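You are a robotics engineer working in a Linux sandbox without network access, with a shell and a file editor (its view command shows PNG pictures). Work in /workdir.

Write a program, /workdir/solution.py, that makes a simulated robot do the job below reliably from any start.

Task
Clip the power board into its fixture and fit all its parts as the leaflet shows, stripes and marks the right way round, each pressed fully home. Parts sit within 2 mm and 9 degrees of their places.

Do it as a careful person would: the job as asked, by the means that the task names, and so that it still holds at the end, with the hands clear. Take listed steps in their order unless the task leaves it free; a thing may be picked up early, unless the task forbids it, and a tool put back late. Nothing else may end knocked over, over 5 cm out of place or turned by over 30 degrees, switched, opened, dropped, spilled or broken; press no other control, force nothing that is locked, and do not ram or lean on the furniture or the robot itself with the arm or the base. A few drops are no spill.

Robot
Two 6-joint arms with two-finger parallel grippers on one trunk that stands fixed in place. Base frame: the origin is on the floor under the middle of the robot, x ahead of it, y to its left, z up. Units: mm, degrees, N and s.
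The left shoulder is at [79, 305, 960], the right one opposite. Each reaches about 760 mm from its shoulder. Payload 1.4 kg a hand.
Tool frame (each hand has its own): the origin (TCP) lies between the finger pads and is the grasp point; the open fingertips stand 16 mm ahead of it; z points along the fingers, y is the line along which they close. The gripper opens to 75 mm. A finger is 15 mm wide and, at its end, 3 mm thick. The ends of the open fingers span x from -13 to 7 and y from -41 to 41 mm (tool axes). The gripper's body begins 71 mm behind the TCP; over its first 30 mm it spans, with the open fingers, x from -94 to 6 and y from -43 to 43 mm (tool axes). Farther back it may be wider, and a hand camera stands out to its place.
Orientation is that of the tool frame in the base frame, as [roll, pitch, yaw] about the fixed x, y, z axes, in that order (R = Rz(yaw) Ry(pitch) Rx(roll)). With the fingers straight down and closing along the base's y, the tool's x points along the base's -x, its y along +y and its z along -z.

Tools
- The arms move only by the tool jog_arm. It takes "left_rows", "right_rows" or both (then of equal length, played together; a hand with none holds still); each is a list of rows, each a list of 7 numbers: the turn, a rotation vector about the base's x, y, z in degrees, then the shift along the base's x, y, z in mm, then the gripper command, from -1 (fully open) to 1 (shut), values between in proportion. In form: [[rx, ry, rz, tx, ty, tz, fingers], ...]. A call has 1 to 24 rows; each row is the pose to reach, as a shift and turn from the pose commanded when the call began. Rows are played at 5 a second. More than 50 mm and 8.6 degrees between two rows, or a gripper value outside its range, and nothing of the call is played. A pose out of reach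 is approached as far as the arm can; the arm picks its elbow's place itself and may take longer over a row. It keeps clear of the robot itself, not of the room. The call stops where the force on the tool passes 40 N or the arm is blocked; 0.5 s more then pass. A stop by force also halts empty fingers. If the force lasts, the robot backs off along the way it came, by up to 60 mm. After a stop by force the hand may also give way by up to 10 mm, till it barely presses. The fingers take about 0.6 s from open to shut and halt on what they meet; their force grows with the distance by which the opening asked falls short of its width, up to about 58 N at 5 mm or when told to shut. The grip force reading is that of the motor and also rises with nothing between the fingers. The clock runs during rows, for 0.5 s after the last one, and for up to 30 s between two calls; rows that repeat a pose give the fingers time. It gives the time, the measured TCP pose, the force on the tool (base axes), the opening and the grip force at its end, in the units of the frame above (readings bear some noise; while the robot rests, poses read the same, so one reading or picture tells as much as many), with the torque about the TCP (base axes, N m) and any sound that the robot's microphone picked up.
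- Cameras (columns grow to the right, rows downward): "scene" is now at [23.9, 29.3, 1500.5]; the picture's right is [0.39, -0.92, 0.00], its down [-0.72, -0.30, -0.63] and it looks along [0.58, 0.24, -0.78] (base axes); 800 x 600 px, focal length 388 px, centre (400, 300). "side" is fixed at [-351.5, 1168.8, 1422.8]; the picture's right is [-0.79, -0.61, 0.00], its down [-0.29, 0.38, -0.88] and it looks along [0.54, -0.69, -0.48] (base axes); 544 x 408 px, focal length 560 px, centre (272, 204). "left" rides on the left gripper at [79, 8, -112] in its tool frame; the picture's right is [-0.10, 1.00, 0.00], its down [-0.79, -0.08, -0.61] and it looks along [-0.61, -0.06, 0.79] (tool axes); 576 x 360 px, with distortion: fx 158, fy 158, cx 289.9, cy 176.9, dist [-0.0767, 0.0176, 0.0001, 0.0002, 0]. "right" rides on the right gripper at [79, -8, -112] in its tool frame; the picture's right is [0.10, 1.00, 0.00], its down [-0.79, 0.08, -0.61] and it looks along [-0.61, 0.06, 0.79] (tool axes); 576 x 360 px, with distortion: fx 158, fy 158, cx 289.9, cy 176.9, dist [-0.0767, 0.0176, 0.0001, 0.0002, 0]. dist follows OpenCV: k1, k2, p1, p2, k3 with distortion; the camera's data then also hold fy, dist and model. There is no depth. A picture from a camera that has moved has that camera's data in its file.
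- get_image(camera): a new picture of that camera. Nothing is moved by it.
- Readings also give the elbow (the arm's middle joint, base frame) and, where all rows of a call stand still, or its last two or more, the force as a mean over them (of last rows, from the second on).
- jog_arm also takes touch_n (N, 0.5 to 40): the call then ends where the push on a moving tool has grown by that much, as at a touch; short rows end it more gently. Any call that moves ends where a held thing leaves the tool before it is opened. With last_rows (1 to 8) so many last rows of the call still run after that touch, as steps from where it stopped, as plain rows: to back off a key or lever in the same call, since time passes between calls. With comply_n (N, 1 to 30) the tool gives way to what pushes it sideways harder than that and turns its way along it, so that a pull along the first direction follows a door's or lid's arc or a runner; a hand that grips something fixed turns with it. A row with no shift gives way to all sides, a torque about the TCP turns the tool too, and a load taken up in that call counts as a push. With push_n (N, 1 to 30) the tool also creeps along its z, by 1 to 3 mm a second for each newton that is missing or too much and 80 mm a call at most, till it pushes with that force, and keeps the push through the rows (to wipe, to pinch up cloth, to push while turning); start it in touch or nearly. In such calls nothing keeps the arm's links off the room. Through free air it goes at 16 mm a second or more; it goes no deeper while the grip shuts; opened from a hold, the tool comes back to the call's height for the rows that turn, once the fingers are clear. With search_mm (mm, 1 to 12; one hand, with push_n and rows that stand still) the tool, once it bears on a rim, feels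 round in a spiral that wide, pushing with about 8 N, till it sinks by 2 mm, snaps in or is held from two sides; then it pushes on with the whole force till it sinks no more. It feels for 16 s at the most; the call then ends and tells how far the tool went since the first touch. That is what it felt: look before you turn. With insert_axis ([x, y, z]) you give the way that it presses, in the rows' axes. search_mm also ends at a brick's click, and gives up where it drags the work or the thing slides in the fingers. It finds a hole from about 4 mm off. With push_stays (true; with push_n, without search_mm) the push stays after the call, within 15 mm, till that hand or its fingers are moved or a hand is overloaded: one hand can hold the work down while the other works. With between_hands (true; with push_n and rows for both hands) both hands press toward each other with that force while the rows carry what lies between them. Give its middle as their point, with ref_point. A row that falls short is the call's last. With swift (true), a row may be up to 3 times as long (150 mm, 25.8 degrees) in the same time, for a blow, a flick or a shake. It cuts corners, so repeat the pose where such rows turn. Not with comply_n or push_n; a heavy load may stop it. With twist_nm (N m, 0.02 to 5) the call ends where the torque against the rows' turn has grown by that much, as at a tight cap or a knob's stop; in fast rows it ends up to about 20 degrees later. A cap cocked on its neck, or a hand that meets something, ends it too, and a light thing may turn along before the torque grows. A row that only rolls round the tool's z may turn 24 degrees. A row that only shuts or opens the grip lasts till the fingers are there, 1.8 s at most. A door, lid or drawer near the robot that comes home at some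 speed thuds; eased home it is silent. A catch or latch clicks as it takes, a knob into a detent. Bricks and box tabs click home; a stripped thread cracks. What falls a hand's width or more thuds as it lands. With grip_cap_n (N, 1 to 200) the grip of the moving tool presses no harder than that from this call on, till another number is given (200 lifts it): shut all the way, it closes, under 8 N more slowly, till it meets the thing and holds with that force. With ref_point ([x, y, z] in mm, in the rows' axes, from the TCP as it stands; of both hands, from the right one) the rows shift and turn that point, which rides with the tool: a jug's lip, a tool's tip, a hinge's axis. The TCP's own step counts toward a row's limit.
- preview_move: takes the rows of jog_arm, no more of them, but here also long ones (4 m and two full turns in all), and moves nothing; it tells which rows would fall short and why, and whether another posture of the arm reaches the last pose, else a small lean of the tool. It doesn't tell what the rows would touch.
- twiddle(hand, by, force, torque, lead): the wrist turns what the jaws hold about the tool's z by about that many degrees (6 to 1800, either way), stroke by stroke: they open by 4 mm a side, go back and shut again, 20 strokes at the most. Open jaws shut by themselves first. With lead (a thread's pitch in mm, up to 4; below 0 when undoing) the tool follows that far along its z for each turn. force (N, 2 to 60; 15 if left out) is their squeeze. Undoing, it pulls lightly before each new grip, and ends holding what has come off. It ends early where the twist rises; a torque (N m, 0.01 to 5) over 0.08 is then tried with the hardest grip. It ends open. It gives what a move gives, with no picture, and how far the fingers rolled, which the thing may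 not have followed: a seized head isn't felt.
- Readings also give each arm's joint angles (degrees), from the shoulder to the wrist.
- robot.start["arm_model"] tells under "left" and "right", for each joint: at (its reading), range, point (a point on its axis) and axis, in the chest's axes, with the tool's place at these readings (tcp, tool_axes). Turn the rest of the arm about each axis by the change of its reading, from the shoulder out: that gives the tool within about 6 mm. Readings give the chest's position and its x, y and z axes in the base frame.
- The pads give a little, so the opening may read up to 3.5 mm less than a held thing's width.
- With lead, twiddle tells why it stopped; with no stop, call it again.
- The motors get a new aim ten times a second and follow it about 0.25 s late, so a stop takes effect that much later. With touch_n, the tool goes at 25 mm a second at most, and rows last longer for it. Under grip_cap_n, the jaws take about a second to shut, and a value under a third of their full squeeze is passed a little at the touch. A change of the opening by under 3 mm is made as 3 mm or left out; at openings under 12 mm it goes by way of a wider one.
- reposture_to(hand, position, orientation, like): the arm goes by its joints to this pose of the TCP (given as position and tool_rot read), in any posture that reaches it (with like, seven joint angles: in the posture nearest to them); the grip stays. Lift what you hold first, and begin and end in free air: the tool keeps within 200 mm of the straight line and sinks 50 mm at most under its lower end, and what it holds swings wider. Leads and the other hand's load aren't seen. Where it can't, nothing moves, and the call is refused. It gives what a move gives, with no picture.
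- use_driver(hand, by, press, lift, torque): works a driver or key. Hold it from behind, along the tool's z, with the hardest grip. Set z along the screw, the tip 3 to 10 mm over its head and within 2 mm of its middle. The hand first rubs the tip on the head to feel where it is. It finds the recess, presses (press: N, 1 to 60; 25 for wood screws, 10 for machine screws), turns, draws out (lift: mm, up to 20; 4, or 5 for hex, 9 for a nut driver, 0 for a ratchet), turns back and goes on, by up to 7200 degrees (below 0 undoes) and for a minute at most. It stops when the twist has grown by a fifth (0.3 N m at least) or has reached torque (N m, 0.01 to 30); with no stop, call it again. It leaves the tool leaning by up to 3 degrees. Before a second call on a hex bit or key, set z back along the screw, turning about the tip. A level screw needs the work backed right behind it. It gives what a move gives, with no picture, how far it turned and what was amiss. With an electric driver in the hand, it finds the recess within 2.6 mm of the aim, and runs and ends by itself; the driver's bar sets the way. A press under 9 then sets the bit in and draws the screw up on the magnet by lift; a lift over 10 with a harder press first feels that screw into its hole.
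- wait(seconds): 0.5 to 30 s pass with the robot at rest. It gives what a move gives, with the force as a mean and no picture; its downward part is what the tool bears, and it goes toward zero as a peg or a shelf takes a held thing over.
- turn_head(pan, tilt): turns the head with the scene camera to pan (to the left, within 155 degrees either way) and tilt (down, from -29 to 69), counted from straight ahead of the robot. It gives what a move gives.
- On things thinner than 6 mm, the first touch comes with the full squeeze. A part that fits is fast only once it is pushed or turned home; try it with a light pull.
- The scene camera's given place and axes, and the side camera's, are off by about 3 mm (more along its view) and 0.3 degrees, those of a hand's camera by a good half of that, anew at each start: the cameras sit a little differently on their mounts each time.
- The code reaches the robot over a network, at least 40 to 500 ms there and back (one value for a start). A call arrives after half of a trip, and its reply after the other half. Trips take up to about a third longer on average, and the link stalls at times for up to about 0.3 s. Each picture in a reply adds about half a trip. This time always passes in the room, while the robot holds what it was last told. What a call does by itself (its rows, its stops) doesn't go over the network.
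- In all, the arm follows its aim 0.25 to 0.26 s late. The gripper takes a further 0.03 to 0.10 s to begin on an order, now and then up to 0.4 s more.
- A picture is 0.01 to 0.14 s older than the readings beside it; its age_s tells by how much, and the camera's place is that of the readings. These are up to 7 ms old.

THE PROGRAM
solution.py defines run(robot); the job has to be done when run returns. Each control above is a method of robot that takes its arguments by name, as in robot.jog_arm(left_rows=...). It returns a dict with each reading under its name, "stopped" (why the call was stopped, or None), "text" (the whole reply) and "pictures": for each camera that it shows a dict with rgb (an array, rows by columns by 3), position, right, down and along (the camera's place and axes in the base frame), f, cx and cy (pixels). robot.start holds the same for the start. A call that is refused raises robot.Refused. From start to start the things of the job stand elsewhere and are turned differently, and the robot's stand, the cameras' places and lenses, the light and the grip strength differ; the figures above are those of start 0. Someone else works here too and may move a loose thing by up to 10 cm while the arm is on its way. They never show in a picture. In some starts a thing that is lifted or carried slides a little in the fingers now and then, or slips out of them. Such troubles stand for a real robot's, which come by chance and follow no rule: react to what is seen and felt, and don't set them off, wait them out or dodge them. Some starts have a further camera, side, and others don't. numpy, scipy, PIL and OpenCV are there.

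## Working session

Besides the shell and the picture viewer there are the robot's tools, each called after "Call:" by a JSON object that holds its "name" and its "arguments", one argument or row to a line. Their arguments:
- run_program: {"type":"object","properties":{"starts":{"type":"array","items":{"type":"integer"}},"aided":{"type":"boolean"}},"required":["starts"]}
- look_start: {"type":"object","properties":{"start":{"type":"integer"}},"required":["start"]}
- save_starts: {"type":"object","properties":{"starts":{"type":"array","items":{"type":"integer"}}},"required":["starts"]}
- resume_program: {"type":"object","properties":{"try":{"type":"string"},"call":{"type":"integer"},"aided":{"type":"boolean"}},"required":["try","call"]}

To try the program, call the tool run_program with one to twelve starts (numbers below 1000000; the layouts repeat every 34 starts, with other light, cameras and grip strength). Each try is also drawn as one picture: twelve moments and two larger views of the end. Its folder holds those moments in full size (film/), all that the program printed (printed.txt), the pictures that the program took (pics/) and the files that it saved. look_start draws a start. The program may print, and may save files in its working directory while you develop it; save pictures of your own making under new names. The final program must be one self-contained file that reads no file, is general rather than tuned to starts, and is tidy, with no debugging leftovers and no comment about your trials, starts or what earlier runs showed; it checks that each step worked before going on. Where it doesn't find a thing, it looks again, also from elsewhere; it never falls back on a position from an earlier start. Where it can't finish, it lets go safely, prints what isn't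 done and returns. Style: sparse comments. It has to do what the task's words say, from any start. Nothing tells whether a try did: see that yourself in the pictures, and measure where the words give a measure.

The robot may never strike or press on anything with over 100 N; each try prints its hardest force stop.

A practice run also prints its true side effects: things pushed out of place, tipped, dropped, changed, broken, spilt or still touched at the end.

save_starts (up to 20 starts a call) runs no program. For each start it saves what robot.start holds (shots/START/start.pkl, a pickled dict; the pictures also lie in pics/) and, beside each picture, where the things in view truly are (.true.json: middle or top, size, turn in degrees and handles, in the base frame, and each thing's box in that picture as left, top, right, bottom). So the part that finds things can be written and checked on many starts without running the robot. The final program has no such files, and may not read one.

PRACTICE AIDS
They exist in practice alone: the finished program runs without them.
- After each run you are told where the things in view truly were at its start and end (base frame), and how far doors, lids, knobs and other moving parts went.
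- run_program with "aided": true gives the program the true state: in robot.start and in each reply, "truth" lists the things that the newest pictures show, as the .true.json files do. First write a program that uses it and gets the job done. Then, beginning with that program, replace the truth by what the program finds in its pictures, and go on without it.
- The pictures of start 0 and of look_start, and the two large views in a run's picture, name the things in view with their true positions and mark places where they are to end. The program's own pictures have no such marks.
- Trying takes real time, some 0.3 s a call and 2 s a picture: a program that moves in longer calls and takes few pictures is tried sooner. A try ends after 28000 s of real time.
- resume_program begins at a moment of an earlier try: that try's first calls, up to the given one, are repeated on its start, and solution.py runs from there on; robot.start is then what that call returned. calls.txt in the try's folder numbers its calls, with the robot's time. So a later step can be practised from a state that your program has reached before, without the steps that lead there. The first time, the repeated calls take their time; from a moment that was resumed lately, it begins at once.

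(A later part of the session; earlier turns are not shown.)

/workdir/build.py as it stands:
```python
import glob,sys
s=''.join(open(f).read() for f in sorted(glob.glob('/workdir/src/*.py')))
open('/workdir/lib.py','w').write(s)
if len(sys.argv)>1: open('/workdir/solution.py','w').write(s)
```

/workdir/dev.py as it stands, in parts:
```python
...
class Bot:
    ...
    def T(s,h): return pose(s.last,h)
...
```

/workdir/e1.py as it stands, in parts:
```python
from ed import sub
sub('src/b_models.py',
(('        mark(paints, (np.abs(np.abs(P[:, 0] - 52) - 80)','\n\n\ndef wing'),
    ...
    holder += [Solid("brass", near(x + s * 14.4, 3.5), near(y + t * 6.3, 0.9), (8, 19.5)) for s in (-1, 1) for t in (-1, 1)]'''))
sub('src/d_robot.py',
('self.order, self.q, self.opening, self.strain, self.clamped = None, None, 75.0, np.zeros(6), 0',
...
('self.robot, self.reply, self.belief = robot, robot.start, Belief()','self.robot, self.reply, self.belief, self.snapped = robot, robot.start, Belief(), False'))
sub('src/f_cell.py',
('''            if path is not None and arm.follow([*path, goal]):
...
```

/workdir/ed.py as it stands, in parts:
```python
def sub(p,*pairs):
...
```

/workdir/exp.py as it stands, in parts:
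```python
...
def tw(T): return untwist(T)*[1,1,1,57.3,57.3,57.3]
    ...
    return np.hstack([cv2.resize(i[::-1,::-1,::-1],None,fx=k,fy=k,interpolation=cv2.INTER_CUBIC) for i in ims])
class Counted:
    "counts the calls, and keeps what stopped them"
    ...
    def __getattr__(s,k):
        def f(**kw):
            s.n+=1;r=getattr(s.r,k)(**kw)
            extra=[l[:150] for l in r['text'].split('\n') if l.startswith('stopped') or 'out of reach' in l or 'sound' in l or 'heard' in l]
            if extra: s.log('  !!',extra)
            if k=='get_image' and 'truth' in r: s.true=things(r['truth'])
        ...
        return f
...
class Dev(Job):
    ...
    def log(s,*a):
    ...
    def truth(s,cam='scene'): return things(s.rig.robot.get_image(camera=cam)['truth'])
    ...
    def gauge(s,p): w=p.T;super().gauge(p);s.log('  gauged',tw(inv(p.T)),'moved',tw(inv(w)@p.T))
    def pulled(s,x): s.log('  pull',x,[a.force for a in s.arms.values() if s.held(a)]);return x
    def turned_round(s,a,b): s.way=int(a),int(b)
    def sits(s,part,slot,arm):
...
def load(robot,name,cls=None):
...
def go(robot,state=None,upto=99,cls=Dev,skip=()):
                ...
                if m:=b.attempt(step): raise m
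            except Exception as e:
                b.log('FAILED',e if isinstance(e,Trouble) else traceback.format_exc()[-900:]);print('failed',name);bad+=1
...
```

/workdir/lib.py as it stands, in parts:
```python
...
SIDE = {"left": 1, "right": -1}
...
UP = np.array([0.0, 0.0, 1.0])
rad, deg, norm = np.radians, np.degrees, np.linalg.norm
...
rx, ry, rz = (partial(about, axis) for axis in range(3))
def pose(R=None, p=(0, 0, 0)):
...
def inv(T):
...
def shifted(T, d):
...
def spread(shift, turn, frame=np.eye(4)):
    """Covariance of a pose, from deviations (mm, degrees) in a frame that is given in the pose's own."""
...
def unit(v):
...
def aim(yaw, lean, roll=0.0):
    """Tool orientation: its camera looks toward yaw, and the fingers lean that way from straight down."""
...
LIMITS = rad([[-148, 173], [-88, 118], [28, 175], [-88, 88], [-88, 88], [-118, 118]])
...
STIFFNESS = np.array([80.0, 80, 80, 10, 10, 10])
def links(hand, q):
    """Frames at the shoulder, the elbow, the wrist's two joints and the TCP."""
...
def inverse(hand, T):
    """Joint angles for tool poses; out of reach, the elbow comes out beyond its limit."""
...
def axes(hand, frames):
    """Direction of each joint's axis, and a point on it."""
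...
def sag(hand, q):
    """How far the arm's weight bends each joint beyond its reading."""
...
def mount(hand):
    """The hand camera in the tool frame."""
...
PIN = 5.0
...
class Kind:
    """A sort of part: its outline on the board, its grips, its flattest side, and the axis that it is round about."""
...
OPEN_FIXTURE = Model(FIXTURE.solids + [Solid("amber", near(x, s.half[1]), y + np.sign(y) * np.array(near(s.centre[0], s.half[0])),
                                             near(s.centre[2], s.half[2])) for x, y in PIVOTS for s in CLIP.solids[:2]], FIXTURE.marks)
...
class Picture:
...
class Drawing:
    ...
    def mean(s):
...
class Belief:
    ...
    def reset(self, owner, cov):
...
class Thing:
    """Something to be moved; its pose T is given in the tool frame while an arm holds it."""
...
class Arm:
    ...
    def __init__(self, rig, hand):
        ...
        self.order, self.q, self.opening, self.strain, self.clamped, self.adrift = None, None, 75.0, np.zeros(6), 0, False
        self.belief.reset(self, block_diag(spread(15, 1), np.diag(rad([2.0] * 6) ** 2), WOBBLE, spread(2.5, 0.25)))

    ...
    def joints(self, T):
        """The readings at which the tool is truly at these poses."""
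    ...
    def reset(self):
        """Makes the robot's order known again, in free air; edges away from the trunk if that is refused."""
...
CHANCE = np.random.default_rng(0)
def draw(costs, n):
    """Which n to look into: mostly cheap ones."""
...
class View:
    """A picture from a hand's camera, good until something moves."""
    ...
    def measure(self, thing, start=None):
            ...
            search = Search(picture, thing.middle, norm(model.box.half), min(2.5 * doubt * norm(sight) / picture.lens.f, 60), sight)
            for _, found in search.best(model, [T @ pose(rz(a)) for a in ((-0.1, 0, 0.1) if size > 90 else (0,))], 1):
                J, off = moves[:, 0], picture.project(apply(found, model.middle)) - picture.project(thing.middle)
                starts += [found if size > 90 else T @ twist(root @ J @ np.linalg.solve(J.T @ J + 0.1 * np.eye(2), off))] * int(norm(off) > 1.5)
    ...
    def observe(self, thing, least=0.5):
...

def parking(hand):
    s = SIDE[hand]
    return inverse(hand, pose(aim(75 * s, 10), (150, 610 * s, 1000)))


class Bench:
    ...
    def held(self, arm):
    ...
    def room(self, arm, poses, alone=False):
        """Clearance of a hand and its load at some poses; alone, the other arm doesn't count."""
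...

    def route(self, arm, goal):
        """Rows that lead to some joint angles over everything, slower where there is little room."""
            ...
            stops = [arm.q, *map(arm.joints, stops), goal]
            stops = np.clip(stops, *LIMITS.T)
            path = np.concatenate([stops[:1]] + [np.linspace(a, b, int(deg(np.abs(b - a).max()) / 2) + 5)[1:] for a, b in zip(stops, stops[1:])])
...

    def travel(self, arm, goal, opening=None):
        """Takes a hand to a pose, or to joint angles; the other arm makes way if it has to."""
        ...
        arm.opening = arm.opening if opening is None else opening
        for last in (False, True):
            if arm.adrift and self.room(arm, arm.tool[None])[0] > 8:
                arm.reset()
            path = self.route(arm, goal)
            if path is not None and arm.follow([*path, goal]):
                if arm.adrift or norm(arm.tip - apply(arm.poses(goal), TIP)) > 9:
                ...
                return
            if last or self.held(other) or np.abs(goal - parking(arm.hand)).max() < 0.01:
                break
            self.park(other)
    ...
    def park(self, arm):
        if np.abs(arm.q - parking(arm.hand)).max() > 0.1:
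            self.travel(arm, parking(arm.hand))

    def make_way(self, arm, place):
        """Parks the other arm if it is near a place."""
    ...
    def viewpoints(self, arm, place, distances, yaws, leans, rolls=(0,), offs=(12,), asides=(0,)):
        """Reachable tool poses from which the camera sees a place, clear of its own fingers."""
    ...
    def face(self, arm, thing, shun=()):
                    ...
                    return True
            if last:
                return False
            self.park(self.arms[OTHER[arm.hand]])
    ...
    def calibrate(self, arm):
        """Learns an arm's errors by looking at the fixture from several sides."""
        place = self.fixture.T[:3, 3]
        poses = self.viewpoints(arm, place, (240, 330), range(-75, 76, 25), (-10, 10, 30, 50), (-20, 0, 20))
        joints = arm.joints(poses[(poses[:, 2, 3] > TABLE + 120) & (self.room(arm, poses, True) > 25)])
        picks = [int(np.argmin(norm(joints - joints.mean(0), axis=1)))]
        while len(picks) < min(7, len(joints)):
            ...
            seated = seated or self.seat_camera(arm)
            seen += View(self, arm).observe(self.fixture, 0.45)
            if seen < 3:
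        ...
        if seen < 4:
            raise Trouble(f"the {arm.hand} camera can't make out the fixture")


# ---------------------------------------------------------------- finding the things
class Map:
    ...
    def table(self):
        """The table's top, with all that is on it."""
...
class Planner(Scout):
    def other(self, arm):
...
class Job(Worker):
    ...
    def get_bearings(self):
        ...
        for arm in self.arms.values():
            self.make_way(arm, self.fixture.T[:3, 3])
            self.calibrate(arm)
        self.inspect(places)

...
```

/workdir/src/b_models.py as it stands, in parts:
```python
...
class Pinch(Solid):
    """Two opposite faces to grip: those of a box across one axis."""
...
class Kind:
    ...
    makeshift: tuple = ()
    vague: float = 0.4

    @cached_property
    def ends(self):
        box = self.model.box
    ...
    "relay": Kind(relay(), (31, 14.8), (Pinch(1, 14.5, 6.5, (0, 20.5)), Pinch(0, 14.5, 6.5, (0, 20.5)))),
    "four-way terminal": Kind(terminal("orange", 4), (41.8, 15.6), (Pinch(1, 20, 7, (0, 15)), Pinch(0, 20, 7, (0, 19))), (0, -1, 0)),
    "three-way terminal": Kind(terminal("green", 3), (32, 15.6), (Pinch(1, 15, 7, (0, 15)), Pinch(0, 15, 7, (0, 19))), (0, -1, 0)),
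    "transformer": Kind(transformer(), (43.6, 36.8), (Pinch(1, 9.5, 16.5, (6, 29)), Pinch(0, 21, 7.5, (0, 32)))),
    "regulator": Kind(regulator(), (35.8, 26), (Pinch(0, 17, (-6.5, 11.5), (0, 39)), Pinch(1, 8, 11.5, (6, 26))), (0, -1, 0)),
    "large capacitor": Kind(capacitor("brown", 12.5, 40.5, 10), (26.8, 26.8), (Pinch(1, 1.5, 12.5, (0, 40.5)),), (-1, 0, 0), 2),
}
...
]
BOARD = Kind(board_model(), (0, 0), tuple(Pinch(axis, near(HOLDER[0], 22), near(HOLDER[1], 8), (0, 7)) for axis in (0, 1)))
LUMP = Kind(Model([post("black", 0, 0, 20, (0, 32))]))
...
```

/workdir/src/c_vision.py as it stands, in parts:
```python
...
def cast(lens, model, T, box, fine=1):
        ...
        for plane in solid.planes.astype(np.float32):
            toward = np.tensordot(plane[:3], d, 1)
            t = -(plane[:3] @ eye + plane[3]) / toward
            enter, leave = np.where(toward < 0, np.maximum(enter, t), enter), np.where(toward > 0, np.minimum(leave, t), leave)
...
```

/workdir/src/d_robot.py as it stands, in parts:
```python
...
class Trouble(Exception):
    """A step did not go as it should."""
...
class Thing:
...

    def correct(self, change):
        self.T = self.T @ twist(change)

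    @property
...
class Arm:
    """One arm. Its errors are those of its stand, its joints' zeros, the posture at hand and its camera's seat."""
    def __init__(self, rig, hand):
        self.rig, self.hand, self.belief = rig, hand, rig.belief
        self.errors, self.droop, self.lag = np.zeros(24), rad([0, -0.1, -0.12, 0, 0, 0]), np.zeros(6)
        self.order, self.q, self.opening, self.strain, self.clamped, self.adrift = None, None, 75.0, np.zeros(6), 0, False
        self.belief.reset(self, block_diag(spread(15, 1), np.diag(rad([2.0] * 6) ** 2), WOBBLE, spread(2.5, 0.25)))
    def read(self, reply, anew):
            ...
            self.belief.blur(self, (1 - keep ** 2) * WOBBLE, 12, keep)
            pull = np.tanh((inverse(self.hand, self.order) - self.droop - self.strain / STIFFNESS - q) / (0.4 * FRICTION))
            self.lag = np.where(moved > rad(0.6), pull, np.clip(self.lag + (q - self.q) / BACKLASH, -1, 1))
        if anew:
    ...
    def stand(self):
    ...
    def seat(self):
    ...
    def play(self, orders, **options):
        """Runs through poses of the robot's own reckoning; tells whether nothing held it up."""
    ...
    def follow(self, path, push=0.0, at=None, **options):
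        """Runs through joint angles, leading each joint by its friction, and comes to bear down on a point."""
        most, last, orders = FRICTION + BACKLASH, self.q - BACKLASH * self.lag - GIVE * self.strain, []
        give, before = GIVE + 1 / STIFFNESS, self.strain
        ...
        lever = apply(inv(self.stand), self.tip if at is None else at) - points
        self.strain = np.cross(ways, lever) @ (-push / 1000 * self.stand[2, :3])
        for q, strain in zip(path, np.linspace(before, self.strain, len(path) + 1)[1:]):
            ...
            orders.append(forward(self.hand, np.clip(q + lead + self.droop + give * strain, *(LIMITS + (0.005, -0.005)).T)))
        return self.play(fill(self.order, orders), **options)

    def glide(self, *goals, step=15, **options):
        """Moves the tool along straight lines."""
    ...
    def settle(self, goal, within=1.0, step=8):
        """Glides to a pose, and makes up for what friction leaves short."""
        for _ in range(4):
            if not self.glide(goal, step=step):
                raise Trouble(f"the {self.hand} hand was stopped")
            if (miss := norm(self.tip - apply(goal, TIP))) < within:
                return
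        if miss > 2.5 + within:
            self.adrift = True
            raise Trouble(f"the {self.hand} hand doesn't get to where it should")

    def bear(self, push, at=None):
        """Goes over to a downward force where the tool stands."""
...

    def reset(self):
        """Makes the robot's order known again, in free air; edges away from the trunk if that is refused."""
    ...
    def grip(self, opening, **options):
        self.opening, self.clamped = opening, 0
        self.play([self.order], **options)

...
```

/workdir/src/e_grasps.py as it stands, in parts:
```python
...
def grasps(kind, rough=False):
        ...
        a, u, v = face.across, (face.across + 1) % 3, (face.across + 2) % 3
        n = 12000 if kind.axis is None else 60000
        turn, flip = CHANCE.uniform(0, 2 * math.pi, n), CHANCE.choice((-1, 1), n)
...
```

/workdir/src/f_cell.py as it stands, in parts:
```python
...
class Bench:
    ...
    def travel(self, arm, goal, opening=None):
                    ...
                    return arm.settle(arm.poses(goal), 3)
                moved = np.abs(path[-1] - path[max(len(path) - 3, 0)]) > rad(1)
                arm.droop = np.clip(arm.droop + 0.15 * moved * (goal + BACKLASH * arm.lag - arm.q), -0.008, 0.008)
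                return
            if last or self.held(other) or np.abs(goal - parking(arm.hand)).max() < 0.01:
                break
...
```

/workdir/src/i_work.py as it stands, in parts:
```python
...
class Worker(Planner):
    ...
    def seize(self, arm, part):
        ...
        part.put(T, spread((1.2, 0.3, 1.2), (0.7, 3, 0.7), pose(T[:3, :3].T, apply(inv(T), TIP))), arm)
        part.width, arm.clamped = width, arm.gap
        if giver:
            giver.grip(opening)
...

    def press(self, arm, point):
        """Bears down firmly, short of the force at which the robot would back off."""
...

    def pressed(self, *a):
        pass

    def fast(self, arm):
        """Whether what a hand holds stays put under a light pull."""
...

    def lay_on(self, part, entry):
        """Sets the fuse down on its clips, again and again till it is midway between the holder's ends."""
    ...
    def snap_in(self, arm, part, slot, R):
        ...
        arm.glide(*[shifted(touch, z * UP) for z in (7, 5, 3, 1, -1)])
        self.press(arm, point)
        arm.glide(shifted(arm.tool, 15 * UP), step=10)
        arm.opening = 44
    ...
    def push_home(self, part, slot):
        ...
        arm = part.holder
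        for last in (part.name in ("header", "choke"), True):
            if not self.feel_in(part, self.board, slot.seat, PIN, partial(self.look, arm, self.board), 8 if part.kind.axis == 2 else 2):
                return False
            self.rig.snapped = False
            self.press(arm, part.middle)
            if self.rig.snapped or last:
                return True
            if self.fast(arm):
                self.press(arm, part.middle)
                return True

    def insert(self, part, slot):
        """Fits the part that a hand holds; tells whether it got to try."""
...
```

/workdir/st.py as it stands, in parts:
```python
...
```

```bash
cd /workdir
python - <<'E'
from ed import sub
sub('src/d_robot.py',
('''        self.errors, self.droop, self.lag = np.zeros(24), rad([0, -0.1, -0.12, 0, 0, 0]), np.zeros(6)
''','''        self.errors, self.lag, self.lead = np.zeros(24), np.zeros(6), np.zeros(6)
        self.droop, self.friction, self.weight = rad([0, -0.1, -0.12, 0, 0, 0]), FRICTION, 0.0
'''),
('''            pull = np.tanh((inverse(self.hand, self.order) - self.droop - self.strain / STIFFNESS - q) / (0.4 * FRICTION))
''','''            pull = np.tanh(self.pull(q) / (0.4 * FRICTION))
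'''),
('''    def correct(self, change):
        self.errors += change
''','''    def pull(self, q):
        """How far the order leads the joints against their friction."""
        return inverse(self.hand, self.order) - self.droop - self.strain / STIFFNESS - q

    def learn(self, before, share):
        """Puts what the joints fell short by, in a free move from some angles, down to droop and friction."""
        way = np.sign(self.lead)
        short = self.pull(self.q) - way * self.friction
        short *= (way * short > 0) | (way * (self.q - before) > rad(0.3)) & (np.abs(self.lead) > self.friction)
        self.learned(short)
        self.droop = np.clip(self.droop + share * short, -0.015, 0.015)
        self.friction = np.clip(self.friction + 0.4 * share * way * short, 0.7 * FRICTION, 1.6 * FRICTION)

    def learned(self, short):
        pass

    def correct(self, change):
        self.errors += change
'''),
('''        most, last, orders = FRICTION + BACKLASH,''','''        most, last, orders = self.friction + BACKLASH,'''),
('''@ (-push / 1000 * self.stand[2, :3])''','''@ ((self.weight - push) / 1000 * self.stand[2, :3])'''),
('''        return self.play(fill(self.order, orders), **options)
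''','''        self.lead = lead
        return self.play(fill(self.order, orders), **options)
'''),
('''        for _ in range(4):
            if not self.glide(goal, step=step):
                raise Trouble(f"the {self.hand} hand was stopped")
''','''        known = self.droop, self.friction
        for k in range(5):
            before = self.q
            if not self.glide(goal, step=step):
                raise Trouble(f"the {self.hand} hand was stopped")
            self.learn(before, 0.35 if k else 0.2)
'''),
('''            self.adrift = True
            raise Trouble(f"the {self.hand} hand doesn't get''','''            self.adrift, (self.droop, self.friction) = True, known
            raise Trouble(f"the {self.hand} hand doesn't get'''),
('''        self.opening, self.clamped = opening, 0
''','''        self.opening, self.clamped, self.weight = opening, 0, 0.0
'''))
sub('src/f_cell.py',
('''                moved = np.abs(path[-1] - path[max(len(path) - 3, 0)]) > rad(1)
                arm.droop = np.clip(arm.droop + 0.15 * moved * (goal + BACKLASH * arm.lag - arm.q), -0.008, 0.008)
                return
''','''                return arm.learn(path[max(len(path) - 3, 0)], 0.08)
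'''))
sub('src/b_models.py',
('''    vague: float = 0.4
''','''    vague: float = 0.4
    snaps: bool = False
    weight: float = 0.1
'''),
('''Pinch(0, 20, 7, (0, 19))), (0, -1, 0)),''','''Pinch(0, 20, 7, (0, 19))), (0, -1, 0), snaps=True),'''),
('''Pinch(0, 15, 7, (0, 19))), (0, -1, 0)),''','''Pinch(0, 15, 7, (0, 19))), (0, -1, 0), snaps=True),'''),
('''Pinch(0, 21, 7.5, (0, 32)))),''','''Pinch(0, 21, 7.5, (0, 32))), weight=1.5),'''),
('''Pinch(1, 8, 11.5, (6, 26))), (0, -1, 0)),''','''Pinch(1, 8, 11.5, (6, 26))), (0, -1, 0), snaps=True),'''),
('''(0, 40.5)),), (-1, 0, 0), 2),''','''(0, 40.5)),), (-1, 0, 0), 2, snaps=True),'''),
('''(0, 7)) for axis in (0, 1)))''','''(0, 7)) for axis in (0, 1)), weight=1.2)'''))
sub('src/i_work.py',
('''        part.width, arm.clamped = width, arm.gap
''','''        part.width, arm.clamped, arm.weight = width, arm.gap, part.kind.weight
'''))
sub('src/e_grasps.py',('n = 12000 if kind.axis is None else 60000','n = 12000 if kind.axis is None and kind is not BOARD else 60000'))
sub('src/c_vision.py',('''            toward = np.tensordot(plane[:3], d, 1)
''','''            toward = np.tensordot(plane[:3], d, 1) + np.float32(1e-12)
'''))
E
cat src/g_find.py
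```

```text
# ---------------------------------------------------------------- finding the things

class Map:
    """The table as a picture shows it, redrawn from straight above."""

    STEP = 2.0
    LEVEL = TABLE + 9
    LENS = Lens({"f": 5000 / STEP, "cx": 420, "cy": 210, "rgb": np.zeros((420, 840))})
    CAMERA = pose(np.array([[0, -1, 0], [-1, 0, 0], [0, 0, -1]]), (500, 0, LEVEL + 5000))
    POINTS = apply(CAMERA, 5000 * LENS.rays((0, 0, 840, 420)))

    def __init__(self, picture):
        self.source, self.uv = picture, picture.project(self.POINTS).astype(np.float32)
        self.whole = (0, 0, picture.lens.width, picture.lens.height)
        self.free = ~grow(np.isfinite(nearest(picture, self.whole)), 2)
        self.shown = (self.warp(self.free) > 0.99) & (norm(self.POINTS - picture.camera[:3, 3], axis=2) < 1.9 * (picture.camera[2, 3] - TABLE))
        rgb = self.warp(picture.rgb)
        hues = shades(blur(rgb, 1.5))[..., :2]
        bluish = self.shown & (hues[..., 1] < -10)
        self.colour = np.median(rgb[bluish], 0) if bluish.any() else np.zeros(3, np.float32)
        self.plain = self.shown & (norm(hues - shades(self.colour)[:2], axis=2) < 0.55 * norm(shades(self.colour)[:2]))
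        self.picture = Picture(self.LENS, np.where(self.shown[..., None], rgb, self.colour), self.CAMERA)

    def warp(self, img):
        return cv2.remap(img.astype(np.float32), self.uv, None, cv2.INTER_LINEAR)

    @classmethod
    def at(cls, img, places):
        u, v = np.clip(cls.LENS.project(apply(inv(cls.CAMERA), places)).round().astype(int), 0, (839, 419)).T
        return img[v, u]

    def cover(self, things):
        return self.warp(np.isfinite(nearest(replace(self.source, others=things), self.whole))) > 0.5

    def table(self):
        """The table's top, with all that is on it."""
        _, labels, stats, _ = cv2.connectedComponentsWithStats(cv2.erode(self.plain.astype(np.uint8), np.ones((5, 5))))
        largest = np.argmax(np.r_[0, stats[1:, cv2.CC_STAT_AREA]])
        hull = cv2.convexHull(cv2.findNonZero((labels == largest).astype(np.uint8)))
        return cv2.fillConvexPoly(np.zeros(labels.shape, np.uint8), hull, 1) > 0

    def greenest(self):
        red, yellow, _ = np.moveaxis(shades(self.picture.rgb), -1, 0)
        u, v = cv2.minMaxLoc(blur(((red < -25) & (yellow > -5)).astype(np.float32), 25))[3]
        return self.POINTS[v, u]

    def locate(self, model, level, yaws, tilt=0.1, keep=2, middle=CAMERA[:3, 3], reach=800):
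        """Where a flat thing lies."""
        middle = middle * (1, 1, 0) + level * UP
        poses = [pose(rz(rad(yaw)), middle) for yaw in yaws]
        found = Search(self.picture, middle, norm(model.box.half), reach).best(model, poses, keep, -1e8)
        fits = [fit(self.source, model, T, spread((8, 8, tilt), (tilt, tilt, 6)), (2.5, 2.5, 1.5, 0.8, 0)) for _, T in found]
        return max(fits, key=lambda e: e.gain, default=Estimate(poses[0], None))

    def oddness(self, things):
        """How much each spot differs from the bare table and the big things on it."""
        seen = self.source.rgb.astype(np.float32)
        drawn, cover = np.zeros_like(seen), np.zeros(seen.shape[:2], bool)
        for k, (model, T) in enumerate(things):
            c = fit(replace(self.source, others=self.source.others + things[k + 1:]), model, T, spread(3, 0.5), (2, 1, 0, 0)).last
            if c:
                drawn[c.cut][c.region], cover[c.cut][c.region] = c.drawn[c.region], True
        table = np.where((cover | ~self.free)[..., None], fill_in(seen, self.free & ~cover, 8), seen).astype(np.uint8)
        size = 2 * int(40 * self.source.lens.f / (self.source.camera[2, 3] - TABLE)) + 1
        expected, seen = blur(np.where(cover[..., None], drawn, cv2.medianBlur(table, size)).astype(np.float32), 0.6), blur(seen, 0.6)
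        shadow = np.clip(seen.sum(2) / (expected.sum(2) + 1), 0.5, 1)[..., None]
        expected, seen, around = shades(expected * shadow), shades(seen), np.ones((3, 3))
        more, less = np.maximum(seen - cv2.dilate(expected, around), 0), np.maximum(cv2.erode(expected, around) - seen, 0)
        return self.warp(norm(more + less, axis=2)) * self.shown

    def blobs(self, oddness, least):
        """The places where something seems to lie, the plainest first."""
        within = np.hypot(self.POINTS[..., 0] - 60, np.abs(self.POINTS[..., 1]) - 300) < 770
        strength, places = blur(np.minimum(oddness, 30) * within, 2.5), []
        while strength.max() > least and len(places) < 25:
            spot = cv2.minMaxLoc(strength)[3]
            weight = cv2.circle(np.zeros_like(strength), spot, 11, 1, -1) * strength ** 2
            places.append(np.tensordot(weight, self.POINTS, 2) / weight.sum())
            cv2.circle(strength, spot, 15, 0, -1)
        return places


class Scout(Bench):
    def nearer(self, place):
        return self.arms["left" if place[1] > 0 else "right"]

    def spare(self):
        return [part for part in self.parts if not part.slot and not part.holder]

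    def bodies(self, own=None):
        """What hides the table from the head's camera, or from an arm's own: the robot, and the parts that are held or fitted."""
        balls = np.concatenate([limbs(arm.hand, arm.q)[:-2] for arm in self.arms.values() if arm is not own])
        arms = Model([Solid("black", *[near(c, 55) for c in P]) for P in balls])
        hands = [(gripper(arm.hand, round(arm.gap), arm is not own), arm.tool) for arm in self.arms.values()]
        return [(PLINTH, np.eye(4)), (arms, np.eye(4))] + hands + self.loose(self.board, *self.spare())

    def find_fixture(self, view):
        found = view.locate(OPEN_FIXTURE, TABLE + 11.1, range(-130, -45, 8))
        if found.match < 0.4:
            raise Trouble("the fixture is not to be seen")
        level = pose(rz(heading(found.T)), (*found.T[:2, 3], TABLE + 11.1))
        self.fixture = Thing(self.belief, "fixture", Kind(OPEN_FIXTURE), level, spread(0.01, 0.001))
        self.clips = dict.fromkeys(PIVOTS, 0)

    def find_board(self, view):
        for reach in (60, 800):
            found = view.locate(BOARD.model, TABLE + 18, range(0, 360, 6), 6, 4, view.greenest(), reach)
            if found.match > 0.5 and found.presence > 0.3 and found.gain > 0:
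                break
        else:
            raise Trouble("the board is not to be seen")
        self.board = Thing(self.belief, "board", BOARD, found.T, spread(6, 4))
        self.board.rivals = [(pose(rz(math.pi)), 0.0)]

    def find_leaflet(self, picture):
        F, found = self.fixture.T, []
        for x in (-120, 0, 120):
            poses = [pose(F[:3, :3] @ rz(rad(turn)), apply(F, (x, 240, TABLE - F[2, 3]))) for turn in range(-30, 31, 6)]
            found += Search(picture, apply(poses[5], LEAFLET.middle), 280, 100).best(LEAFLET, poses, 1)
        fits = [fit(picture, LEAFLET, T, spread((12, 12, 0.1), (0.5, 0.1, 4)), (4, 2.5, 1.5, 0.8)) for _, T in found]
        self.furnished(fits)
        return [(LEAFLET, e.T) for e in sorted(fits, key=lambda e: -e.gain)[:1] if e.match > 0.2 and e.presence > 0.3]

    def furnished(self, finds):
        pass

    def survey(self, pan=0, least=13):
        """Goes over the whole table with the head's camera; gives the places where unknown things lie."""
        for arm in self.arms.values():
            self.park(arm)
        self.rig.take(self.rig.robot.turn_head(pan=pan, tilt=56))
        picture, self.unknown = self.rig.picture("scene"), []
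        self.chart(replace(picture, others=self.bodies()))
        view = Map(replace(picture, others=self.bodies() + self.leaflet))
        oddness = view.oddness(self.flats()) * self.top
        self.plain = cv2.distanceTransform((self.top & view.plain & (oddness < 9)).astype(np.uint8), cv2.DIST_L2, 3) * Map.STEP
        for part in self.spare():
            cover = view.cover([(part.model, part.T)])
            if (cover & view.shown).sum() > 0.7 * cover.sum() and np.mean(oddness[cover & view.shown] > 8) < 0.2:
                self.parts.remove(part)
        return self.strays(view, oddness, least)

    def overlook(self, patch, least=13):
        """The same for a patch of the table, with a hand's camera."""
        arm = self.nearer(patch.middle)
        self.make_way(arm, patch.middle)
        if not self.face(arm, patch):
            return []
        shot = View(self, arm)
        if patch is self.fixture:
            shot.observe(patch)
        view = Map(replace(shot.picture(), others=self.bodies(arm) + self.leaflet))
        return self.strays(view, view.oddness(self.flats()) * (self.top | view.table()), least)

    def strays(self, view, oddness, least):
        self.charted(view, oddness)
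        return view.blobs(oddness * ~grow(view.cover(self.loose(self.mounted and self.board)), 3), least)

    def chart(self, picture):
        """Finds the big things."""
        view = Map(picture)
        self.top = view.table()
        if not self.fixture:
            self.find_fixture(view)
        if not self.board:
            self.find_board(view)
        self.leaflet = self.leaflet or self.find_leaflet(picture)
        self.furniture, ahead = [], deg(heading(self.fixture.T))
        for model, span in zip(PLATES + (REST,), (45, 90, 90)):
            found = Map(replace(picture, others=picture.others + self.leaflet + self.flats())).locate(model, TABLE, ahead + np.arange(-span, span, 9))
            self.furnished([found])
            if found.match > 0.4 and found.presence > 0.3 and found.gain > 0:
                self.furniture.append((model, found.T))
        self.props = [] if self.mounted else [(Model([Solid("white", 100, 85, (-40, -3))]), self.board.T)]

    def charted(self, *a):
        pass

    def flats(self):
        return self.furniture + [(FIXTURE, self.fixture.T), (BOARD.model, self.board.T)] + self.clip_poses()

    def bare(self, spots):
        return Map.at(self.plain, spots) > 27

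    def ground(self, place, radius):
        """The lowest and the highest level that a thing at some place may lie on."""
        ring = np.array([(r * math.cos(a), r * math.sin(a)) for r in (0, radius / 2, radius) for a in rad(range(0, 360, 45))])
        levels = np.arange(TABLE, TABLE + 25, 0.5)
        P = np.dstack([np.broadcast_to((place[:2] + ring)[:, None], (len(ring), len(levels), 2)), np.tile(levels, (len(ring), 1))])
        inside = np.any([model.distance(apply(inv(T), P)) < 0.25 for model, T in self.flats() if model is not CLIP], 0)
        tops = np.where(inside, levels, TABLE).max(1)
        return tops.min(), tops.max()

    def sieve(self, picture, place):
        def on_table(spots):
            return Map.at(self.top, spots) | (norm((spots - place)[:, :2], axis=1) < 25)
        picture = replace(picture, others=picture.others + self.leaflet)
        return Sieve(picture, np.r_[place[:2], np.mean(self.ground(place, 15)) + 12], 28, self.flats(), on_table)

    def guesses(self, search, place, name):
        """The poses in which a kind of part would explain a picture best, with the doubt that goes with each."""
        kind = KINDS[name]
        size, found = norm(kind.model.box.half), []
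        low, high = self.ground(place, size)
        level, uneven = (low + high) / 2, min(high - low, 10)
        for k, (gain, T) in enumerate(search.best(kind.model, lying(kind.rests, place, level), 8)):
            gain, T = search.climb(kind.model, gain, T, range(0 if uneven > 2 and k < 4 else 2, 3))
            cov = spread((5, 5, 3 + uneven / 2), (5 + uneven / 2, 5 + uneven / 2, 8), pose(T[:3, :3].T, kind.model.middle))
            cov += spread(0, 30 * (np.arange(3) == kind.axis))
            estimate = fit(search.picture, kind.model, T, cov, (1.2, 0.7, 0, 0))
            if estimate.match + estimate.presence / 2 > 0.72 and min(estimate.match, estimate.presence) > 0.3 and estimate.gain > -30:
                found.append(((estimate.gain + 0.6 * gain) * (1 - 0.15 * kind.oddity(estimate.T)), estimate, T, cov))
        return sorted(found, key=lambda guess: -guess[0])

    def missing(self):
        return [name for name in KINDS if sum(part.name == name for part in self.parts) < sum(slot.kind == name for slot in SLOTS)]

    def classify(self, picture, place, wanted, least=0.075):
        """The kinds of part that a picture may show at a place, each with its score and the guesses at its pose; the best first."""
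        search, level, likely, found = self.sieve(picture, place), np.mean(self.ground(place, 15)), [], []
        keen = wanted if len(wanted) < 3 else ()
        for name, kind in KINDS.items():
            rests = kind.rests if name in keen else kind.rests[:6:2]
            likely += [(*best, name) for best in search.best(kind.model, lying(rests, place, level, 30), 1, -100)]
        likely.sort(key=lambda entry: -entry[0])
        for k, (gain, T, name) in enumerate(likely):
            if name in keen or k < 3 and gain > 0.3 * likely[0][0]:
                guesses = self.guesses(search, apply(T, KINDS[name].model.middle), name)
                size = ConvexHull(KINDS[name].model.hull).area * (picture.lens.f / norm(T[:3, 3] - picture.camera[:3, 3])) ** 1.5
                if guesses and guesses[0][0] > least * size and not self.belongs(picture, guesses[0][1]):
                    letdowns = sum(dud == name and norm((spot - place)[:2]) < 20 for dud, spot in self.duds)
                    found.append((guesses[0][0] * 0.6 ** letdowns, name, guesses))
        self.identified(place, {name: guesses for _, name, guesses in found}, {name: gain for gain, _, name in likely})
        return sorted(found, key=lambda entry: -entry[0])

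    def identify(self, lump):
        """Takes stock of the part at a lump's place, from a second side where the first leaves doubt."""
        place, arm = lump.middle, self.nearer(lump.middle)
        self.make_way(arm, place)
        for lead, least in ((1.6, 0.13), (0.5, 0.075)):
            if not self.face(arm, lump, shun=[(lump.model, lump.T)]):
                return
            view, count = View(self, arm), len(self.parts)
            lump.eyes.append(apply(inv(lump.T), arm.eye))
            while self.missing() and not self.explained(place):
                found = self.classify(view.picture(), place, self.missing(), least)
                score, name, guesses = next((entry for entry in found if entry[1] in self.missing()), (0, None, None))
                if score <= lead * max([0] + [entry[0] for entry in found if entry[1] != name]):
                    break
                self.parts.append(Thing(self.belief, name, KINDS[name], pose(None, place), np.eye(6)))
                self.recognise(view, self.parts[-1], guesses)
            if len(self.parts) > count:
                return

    def explained(self, place):
        return any(part.model.distance(apply(inv(part.world), place)) < 11 for part in self.parts)

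    def belongs(self, picture, found):
        """Whether what looks like a part is as well explained by one of the big things."""
        whole = np.zeros(picture.rgb.shape[:2])
        for model, T in self.flats():
            if found.last and model.distance(apply(inv(T), found.T[:3, 3])) < 30:
                c = fit(picture, model, T, spread(3, 4 if model is CLIP else 0.6), (2, 1, 0, 0)).last
                if c:
                    whole[c.cut] = np.maximum(whole[c.cut], c.gains)
        return not found.last or np.minimum(whole[found.last.cut], found.last.gains).clip(0).sum() > 0.6 * found.last.gains.clip(0).sum()

    def recognise(self, view, part, guesses):
        """Takes the best guess for a part's pose, and keeps the others in mind."""
        (_, best, T, cov), kind = guesses[0], part.kind
        part.put(T, cov)
        view.accept(part, view.measure(part, best.T))
        part.rivals = []
        part.suspect(kind.flips + [inv(best.T) @ other.T for _, other, _, _ in guesses[1:]], 0)
        view.weigh(part)

    def identified(self, *a):
        pass

    def in_fixture(self, place):
        return (np.abs(apply(inv(self.fixture.T), place)[:2]) < (140, 100)).all()

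    def inspect(self, places):
        """Takes a close look at the places that no known part accounts for; till the board is in, only in the fixture."""
        kept = [lump for lump in self.unknown if all(norm((lump[1][:3, 3] - place)[:2]) > 30 for place in places)]
        self.unknown = [(LUMP.model, pose(None, (*place[:2], TABLE))) for place in places] + kept
        while self.missing():
            efforts = [self.effort(T[:3, 3]) + 400 * k / len(self.missing()) if self.mounted or self.in_fixture(T[:3, 3]) else np.inf for k, (_, T) in enumerate(self.unknown)]
            if not np.isfinite(efforts).any():
                return
            lump = Thing(Belief(), "lump", LUMP, self.unknown.pop(int(np.argmin(efforts)))[1], np.eye(6))
            if not self.explained(lump.middle):
                self.identify(lump)
        self.unknown = []

    def effort(self, place):
        return norm(self.nearer(place).tip - place)

    def take_stock(self):
        """Looks for the missing parts, with the head and then from the hands, till all are known."""
        looks = [self.survey] + [partial(self.overlook, Thing(Belief(), "patch", BOARD, pose(None, (x, s * y, TABLE)), np.eye(6)))
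                                 for x, y in ((260, 200), (260, 620), (520, 480), (580, 150)) for s in (-1, 1)]
        for look in looks + [partial(self.overlook, self.fixture, 9), partial(self.survey, 25, 8), partial(self.survey, -25, 8)]:
            self.inspect(look())
            if not self.missing():
                return
```

```bash
cd /workdir && python - <<'E'
from ed import sub
sub('src/f_cell.py',
('''            for _, found in search.best(model, [T @ pose(rz(a)) for a in ((-0.1, 0, 0.1) if size > 90 else (0,))], 1):
''','''            turns, depths = (-0.1, 0, 0.1) if size > 90 else (0,), (-0.12, 0, 0.15) if size > 90 and doubt > 12 else (0,)
            for _, found in search.best(model, [shifted(T @ pose(rz(a)), d * sight) for a in turns for d in depths], 1):
'''),
('''        place = self.fixture.T[:3, 3]
        poses = self.viewpoints(arm, place, (240, 330)''','''        place = self.fixture.T[:3, 3]
        arm.forget()
        poses = self.viewpoints(arm, place, (240, 330)'''),
('''picks = [int(np.argmin(norm(joints - joints.mean(0), axis=1)))]''','''picks = [int(draw(3 * norm(joints - joints.mean(0), axis=1), 1)[0])]'''),
('''observe(self.fixture, 0.45)''','''observe(self.fixture, 0.65 if seen < 2 else 0.5)'''),
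('''            raise Trouble(f"the {arm.hand} camera can't make out the fixture")
''','''            raise Trouble(f"the {arm.hand} camera can't make out the fixture")
        arm.calibrated = True
'''),
('''def parking(hand):
    s = SIDE[hand]
    return inverse(hand, pose(aim(75 * s, 10), (150, 610 * s, 1000)))
''','''def parking(hand, loaded):
    """Where an arm waits; with a load, over the table."""
    s = SIDE[hand]
    return inverse(hand, pose(aim(20 * s, 10), (400, 440 * s, 850)) if loaded else pose(aim(75 * s, 10), (150, 610 * s, 1000)))
'''),
(('    def route(self, arm, goal):','            stops = np.clip(stops'),'''    def detours(self, arm, goal, chances):
        """Joint angles to pass on the way to a goal: the plain ways first, then random ones."""
        start, end = arm.tool, arm.poses(goal)

        def via(T, h, way):
            home = unit((150, 250 * SIDE[arm.hand], 0) - T[:3, 3] * (1, 1, 0))
            return arm.joints(shifted(T, h * (UP, UP + home, 0.3 * UP - T[:3, 2], CHANCE.normal(UP - T[:3, 2]) / 2)[way]))

        for rise, fall, way in ((0, 0, 0), (40, 0, 0), (0, 40, 0), (40, 40, 0), (0, 70, 2), (70, 70, 2), (90, 90, 0), (70, 70, 1),
                                (150, 150, 0), (130, 130, 1), (130, 130, 2)):
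            yield [via(T, h, way) for T, h in ((start, rise), (end, fall)) if h]
        for _ in range(chances):
            first, last = via(start, 60, 3), via(end, 60, 3)
            yield [first, CHANCE.normal(first + CHANCE.random(6) * (last - first), 0.15), last]

    def route(self, arm, goal, chances=0):
        """Rows that lead to some joint angles over everything, slower where there is little room."""
        best = None
        for stops in self.detours(arm, goal, chances):
'''),
('''            stops = np.clip(stops, *LIMITS.T)''','''            stops = np.clip([arm.q, *stops, goal], *LIMITS.T)'''),
('''    def travel(self, arm, goal, opening=None):''','''    def travel(self, arm, goal, opening=None, yielding=False):'''),
('''        for last in (False, True):
            if arm.adrift and''','''        for last in (yielding or bool(self.held(other)), True):
            if arm.adrift and'''),
('''            path = self.route(arm, goal)
''','''            path = self.route(arm, goal, 120 if last else 20)
'''),
('''            if last or self.held(other) or np.abs(goal - parking(arm.hand)).max() < 0.01:
''','''            if last:
'''),
('''        if np.abs(arm.q - parking(arm.hand)).max() > 0.1:
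            self.travel(arm, parking(arm.hand))
''','''        goal = parking(arm.hand, self.held(arm))
        if np.abs(arm.q - goal).max() > 0.1:
            self.travel(arm, goal, yielding=True)
'''))
sub('src/d_robot.py',
('''        self.errors, self.lag, self.lead = np.zeros(24), np.zeros(6), np.zeros(6)
''','''        self.lag, self.lead = np.zeros(6), np.zeros(6)
'''),
('''        self.belief.reset(self, block_diag(spread(15, 1)''','''        self.forget()

    def forget(self):
        self.errors, self.calibrated = np.zeros(24), False
        self.belief.reset(self, block_diag(spread(15, 1)'''))
sub('src/j_job.py',
('''            self.make_way(arm, self.fixture.T[:3, 3])
            self.calibrate(arm)
''','''            if not arm.calibrated:
                self.park(self.other(arm))
                self.calibrate(arm)
'''))
E
cat ed.py; python build.py; sed -n '/def route/,/if best\[0\] < -3/p' lib.py; cat > t63.py <<'E'
from vz2 import *
for run in sys.argv[1:]:
    R=f'runs/040_start{run}';b=offline(f'040_start{run}/state0');b.note=lambda *a:0
    d=pickle.load(open(R+'/fit002.pkl','rb'));b.fixture=Thing(b.belief,'fixture',Kind(OPEN_FIXTURE),d['T'],spread(.01,.001))
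    for hand in SIDE:
        o=[]
        for f in sorted(glob.glob(R+f'/pics/0[0-3]?_{hand}.json'))[2:9]:
            j=json.load(open(f));arm=b.arms[hand];C=pose(Rotation.from_matrix(np.stack([j['right'],j['down'],j['along']],1)).as_matrix(),j['position'])
            arm.q=inverse(hand,C@inv(mount(hand)));arm.bent=sag(hand,arm.q)
            v=View.__new__(View);v.bench,v.arm,v.shot=b,arm,Picture(b.rig.lenses[hand],cv2.imread(f[:-4]+'png')[...,::-1],C)
            t=time.time();e=v.measure(b.fixture);o.append(f'{e.match:.2f}/{e.presence:.2f}/{norm(e.T[:3,3]-d["T"][:3,3]):.0f}')
        print(run,hand,*o,round(time.time()-t,1))
E
python t63.py 9 24 13
```

```text
def sub(p,*pairs):
    p='/workdir/'+p;s=open(p).read()
    for a,b in pairs:
        if isinstance(a,tuple):
            i=s.index(a[0]);j=s.index(a[1],i) if a[1] else len(s);s=s[:i]+b+s[j:]
        else:
            assert a in s,(p,a);s=s.replace(a,b)
    open(p,'w').write(s)
    def route(self, arm, goal, chances=0):
        """Rows that lead to some joint angles over everything, slower where there is little room."""
        best = None
        for stops in self.detours(arm, goal, chances):
            stops = np.clip([arm.q, *stops, goal], *LIMITS.T)
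            path = np.concatenate([stops[:1]] + [np.linspace(a, b, int(deg(np.abs(b - a).max()) / 2) + 5)[1:] for a, b in zip(stops, stops[1:])])
            poses = arm.poses(path)
            room, P = self.room(arm, poses), poses[:, :3, 3]
            need = np.minimum(np.minimum(room[0] + 0.3 * norm(P - P[0], axis=1), room[-1] + 0.3 * norm(P - P[-1], axis=1)) - 2, 25)
            if best is None or (room - need).min() > best[0]:
                best = (room - need).min(), path, poses, room
            if best[0] >= 0:
                break
        if best[0] < -3:
9 left 0.81/0.69/13 0.80/0.81/12 0.80/0.79/11 0.78/0.72/14 0.81/0.73/13 0.72/0.74/8 0.87/0.75/7 0.7
9 right 0.84/0.75/28 0.69/0.71/21 0.67/0.69/42 0.79/0.70/34 0.5
24 left 0.77/0.80/11 0.81/0.86/8 0.84/0.76/11 0.81/0.72/17 0.52/0.41/11 0.78/0.83/11 0.79/0.84/7 1.0
24 right 0.80/0.73/35 0.79/0.69/39 0.79/0.83/26 0.81/0.72/35 0.6
13 left 0.86/0.89/42 0.86/0.85/41 0.89/0.85/41 0.82/0.82/41 0.82/0.91/36 0.85/0.89/45 0.79/0.90/32 0.5
13 right 0.75/0.83/7 0.75/0.85/6 0.82/0.93/12 0.67/0.65/8 0.7
```

```bash
cd /workdir && python - <<'E'
from ed import sub
sub('src/d_robot.py',
(('    def bear(self, push, at=None):','    def reset(self):'),'''    def bear(self, push, at=None, where=None):
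        """Goes over to a downward force, where the tool stands unless told."""
        rows = int(2 + abs(push - self.push) / 3.5)
        return self.follow([self.joints(self.tool if where is None else where)] * rows, push, at)

'''),
('''        self.lead = lead
''','''        self.lead, self.push = lead, push
'''),
('''        self.lag, self.lead = np.zeros(6), np.zeros(6)
''','''        self.lag, self.lead, self.push = np.zeros(6), np.zeros(6), 0.0
'''))
sub('src/i_work.py',
(('    def press(self, arm, point):','    def pressed('),'''    def press(self, arm, point, most=35):
        """Bears down harder and harder till something snaps, short of the force at which the robot would back off."""
        start = arm.tool
        for push in (8, 16, 22, 27, 31, 35):
            if push > most or self.rig.snapped or not arm.bear(push, point, start) or norm(arm.force) > 35:
                break
            self.pressed(arm, push)
        arm.bear(0, point, shifted(start, min((arm.tool - start)[2, 3], 0) * UP))
        self.pressed(arm, 0)
        return self.rig.snapped

'''),
(('    def fast(self, arm):','    def lay_on('),''),
('''        self.press(arm, point)
        arm.glide(shifted(arm.tool, 15''','''        self.rig.snapped = False
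        self.press(arm, point)
        arm.glide(shifted(arm.tool, 15'''),
(('        for last in (part.name in ("header"','    def insert('),'''        self.rig.snapped = False
        if not self.feel_in(part, self.board, slot.seat, PIN, partial(self.look, arm, self.board), 8 if part.kind.axis == 2 else 2):
            return False
        self.press(arm, part.middle, 35 if part.kind.snaps else 8)
        return True

'''))
sub('exp.py',
('''    def pulled(s,x): s.log('  pull',x,[a.force for a in s.arms.values() if s.held(a)]);return x
''',''),
('''            s.n+=1;r=getattr(s.r,k)(**kw)
''','''            s.n+=1;r=getattr(s.r,k)(**kw)
            if r.get('t',0)>CAP[0]: raise SystemExit
'''),
('''class Counted:''','''CAP=[4200]
def learned(a,short):
    ways,points=axes(a.hand,links(a.hand,a.q))
    with open('learn.txt','a') as f: print(json.dumps([a.rig.reply['t'],a.hand,a.weight,a.clamped,*[np.round(deg(x),3).tolist() for x in (short,a.droop,a.friction,np.sign(a.lead)/57.2958,np.cross(ways,a.reading[:3,3]-points)[:,2]/1000/STIFFNESS)]]),file=f)
Arm.learned=learned
class Counted:'''),
('''            except Exception as e:''','''            except SystemExit: b.log('FAILED cap');return b
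            except Exception as e:'''))
E
cat > solution.py <<'E'
import sys; sys.path.insert(0,'/workdir')
from exp import *
CAP[0]=1250
class X(Dev):
    def tz(s,part,what):
        t=[t for t in s.truth(part.holder.hand) if t['name']==part.name];c=part.middle
        t=min(t,key=lambda t:norm(c-t['centre']));s.log('  TRUE',what,t['centre'],t['foot_top_z'],t['yaw'],t['tilt'],tw(inv(s.board.T@s.slot.seat)@part.world))
    def push_home(s,part,slot):
        arm=part.holder;s.slot=slot;s.rig.snapped=False;bias=np.zeros(2)
        at=lambda x,y,z:s.board.T@slot.seat@pose(None,(x,y,PIN+z))@inv(part.T)
        off=lambda:(inv(s.board.T@slot.seat)@part.world)[:3,3]
        arm.settle(at(0,0,6));s.look(arm,s.board)
        for k,spot in enumerate([(0,4),(0,0),(0,0),(1,0),(-1,0),(0,1),(0,-1),(1,1),(-1,-1),(1,-1),(-1,1)]):
            arm.glide(at(*off()[:2],5),*[at(*(spot-bias),z) for z in (5,4,2.5,1,-.5,-2,-3,-4)])
            l=off();bias+=(l[:2]-spot)/(min(k,4)+1.5);s.tz(part,f'dab {spot}')
            if k:
                s.press(arm,part.middle,16 if k%2 else 31);s.tz(part,'pressed')
                if s.rig.snapped: return True
        arm.glide(at(*off()[:2],5),at(0,0,35),step=10)
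        return False
def run(robot): go(robot,cls=X,skip=range(8,19))
E
python build.py && python -c "import solution"
```

```text
(no output)
```

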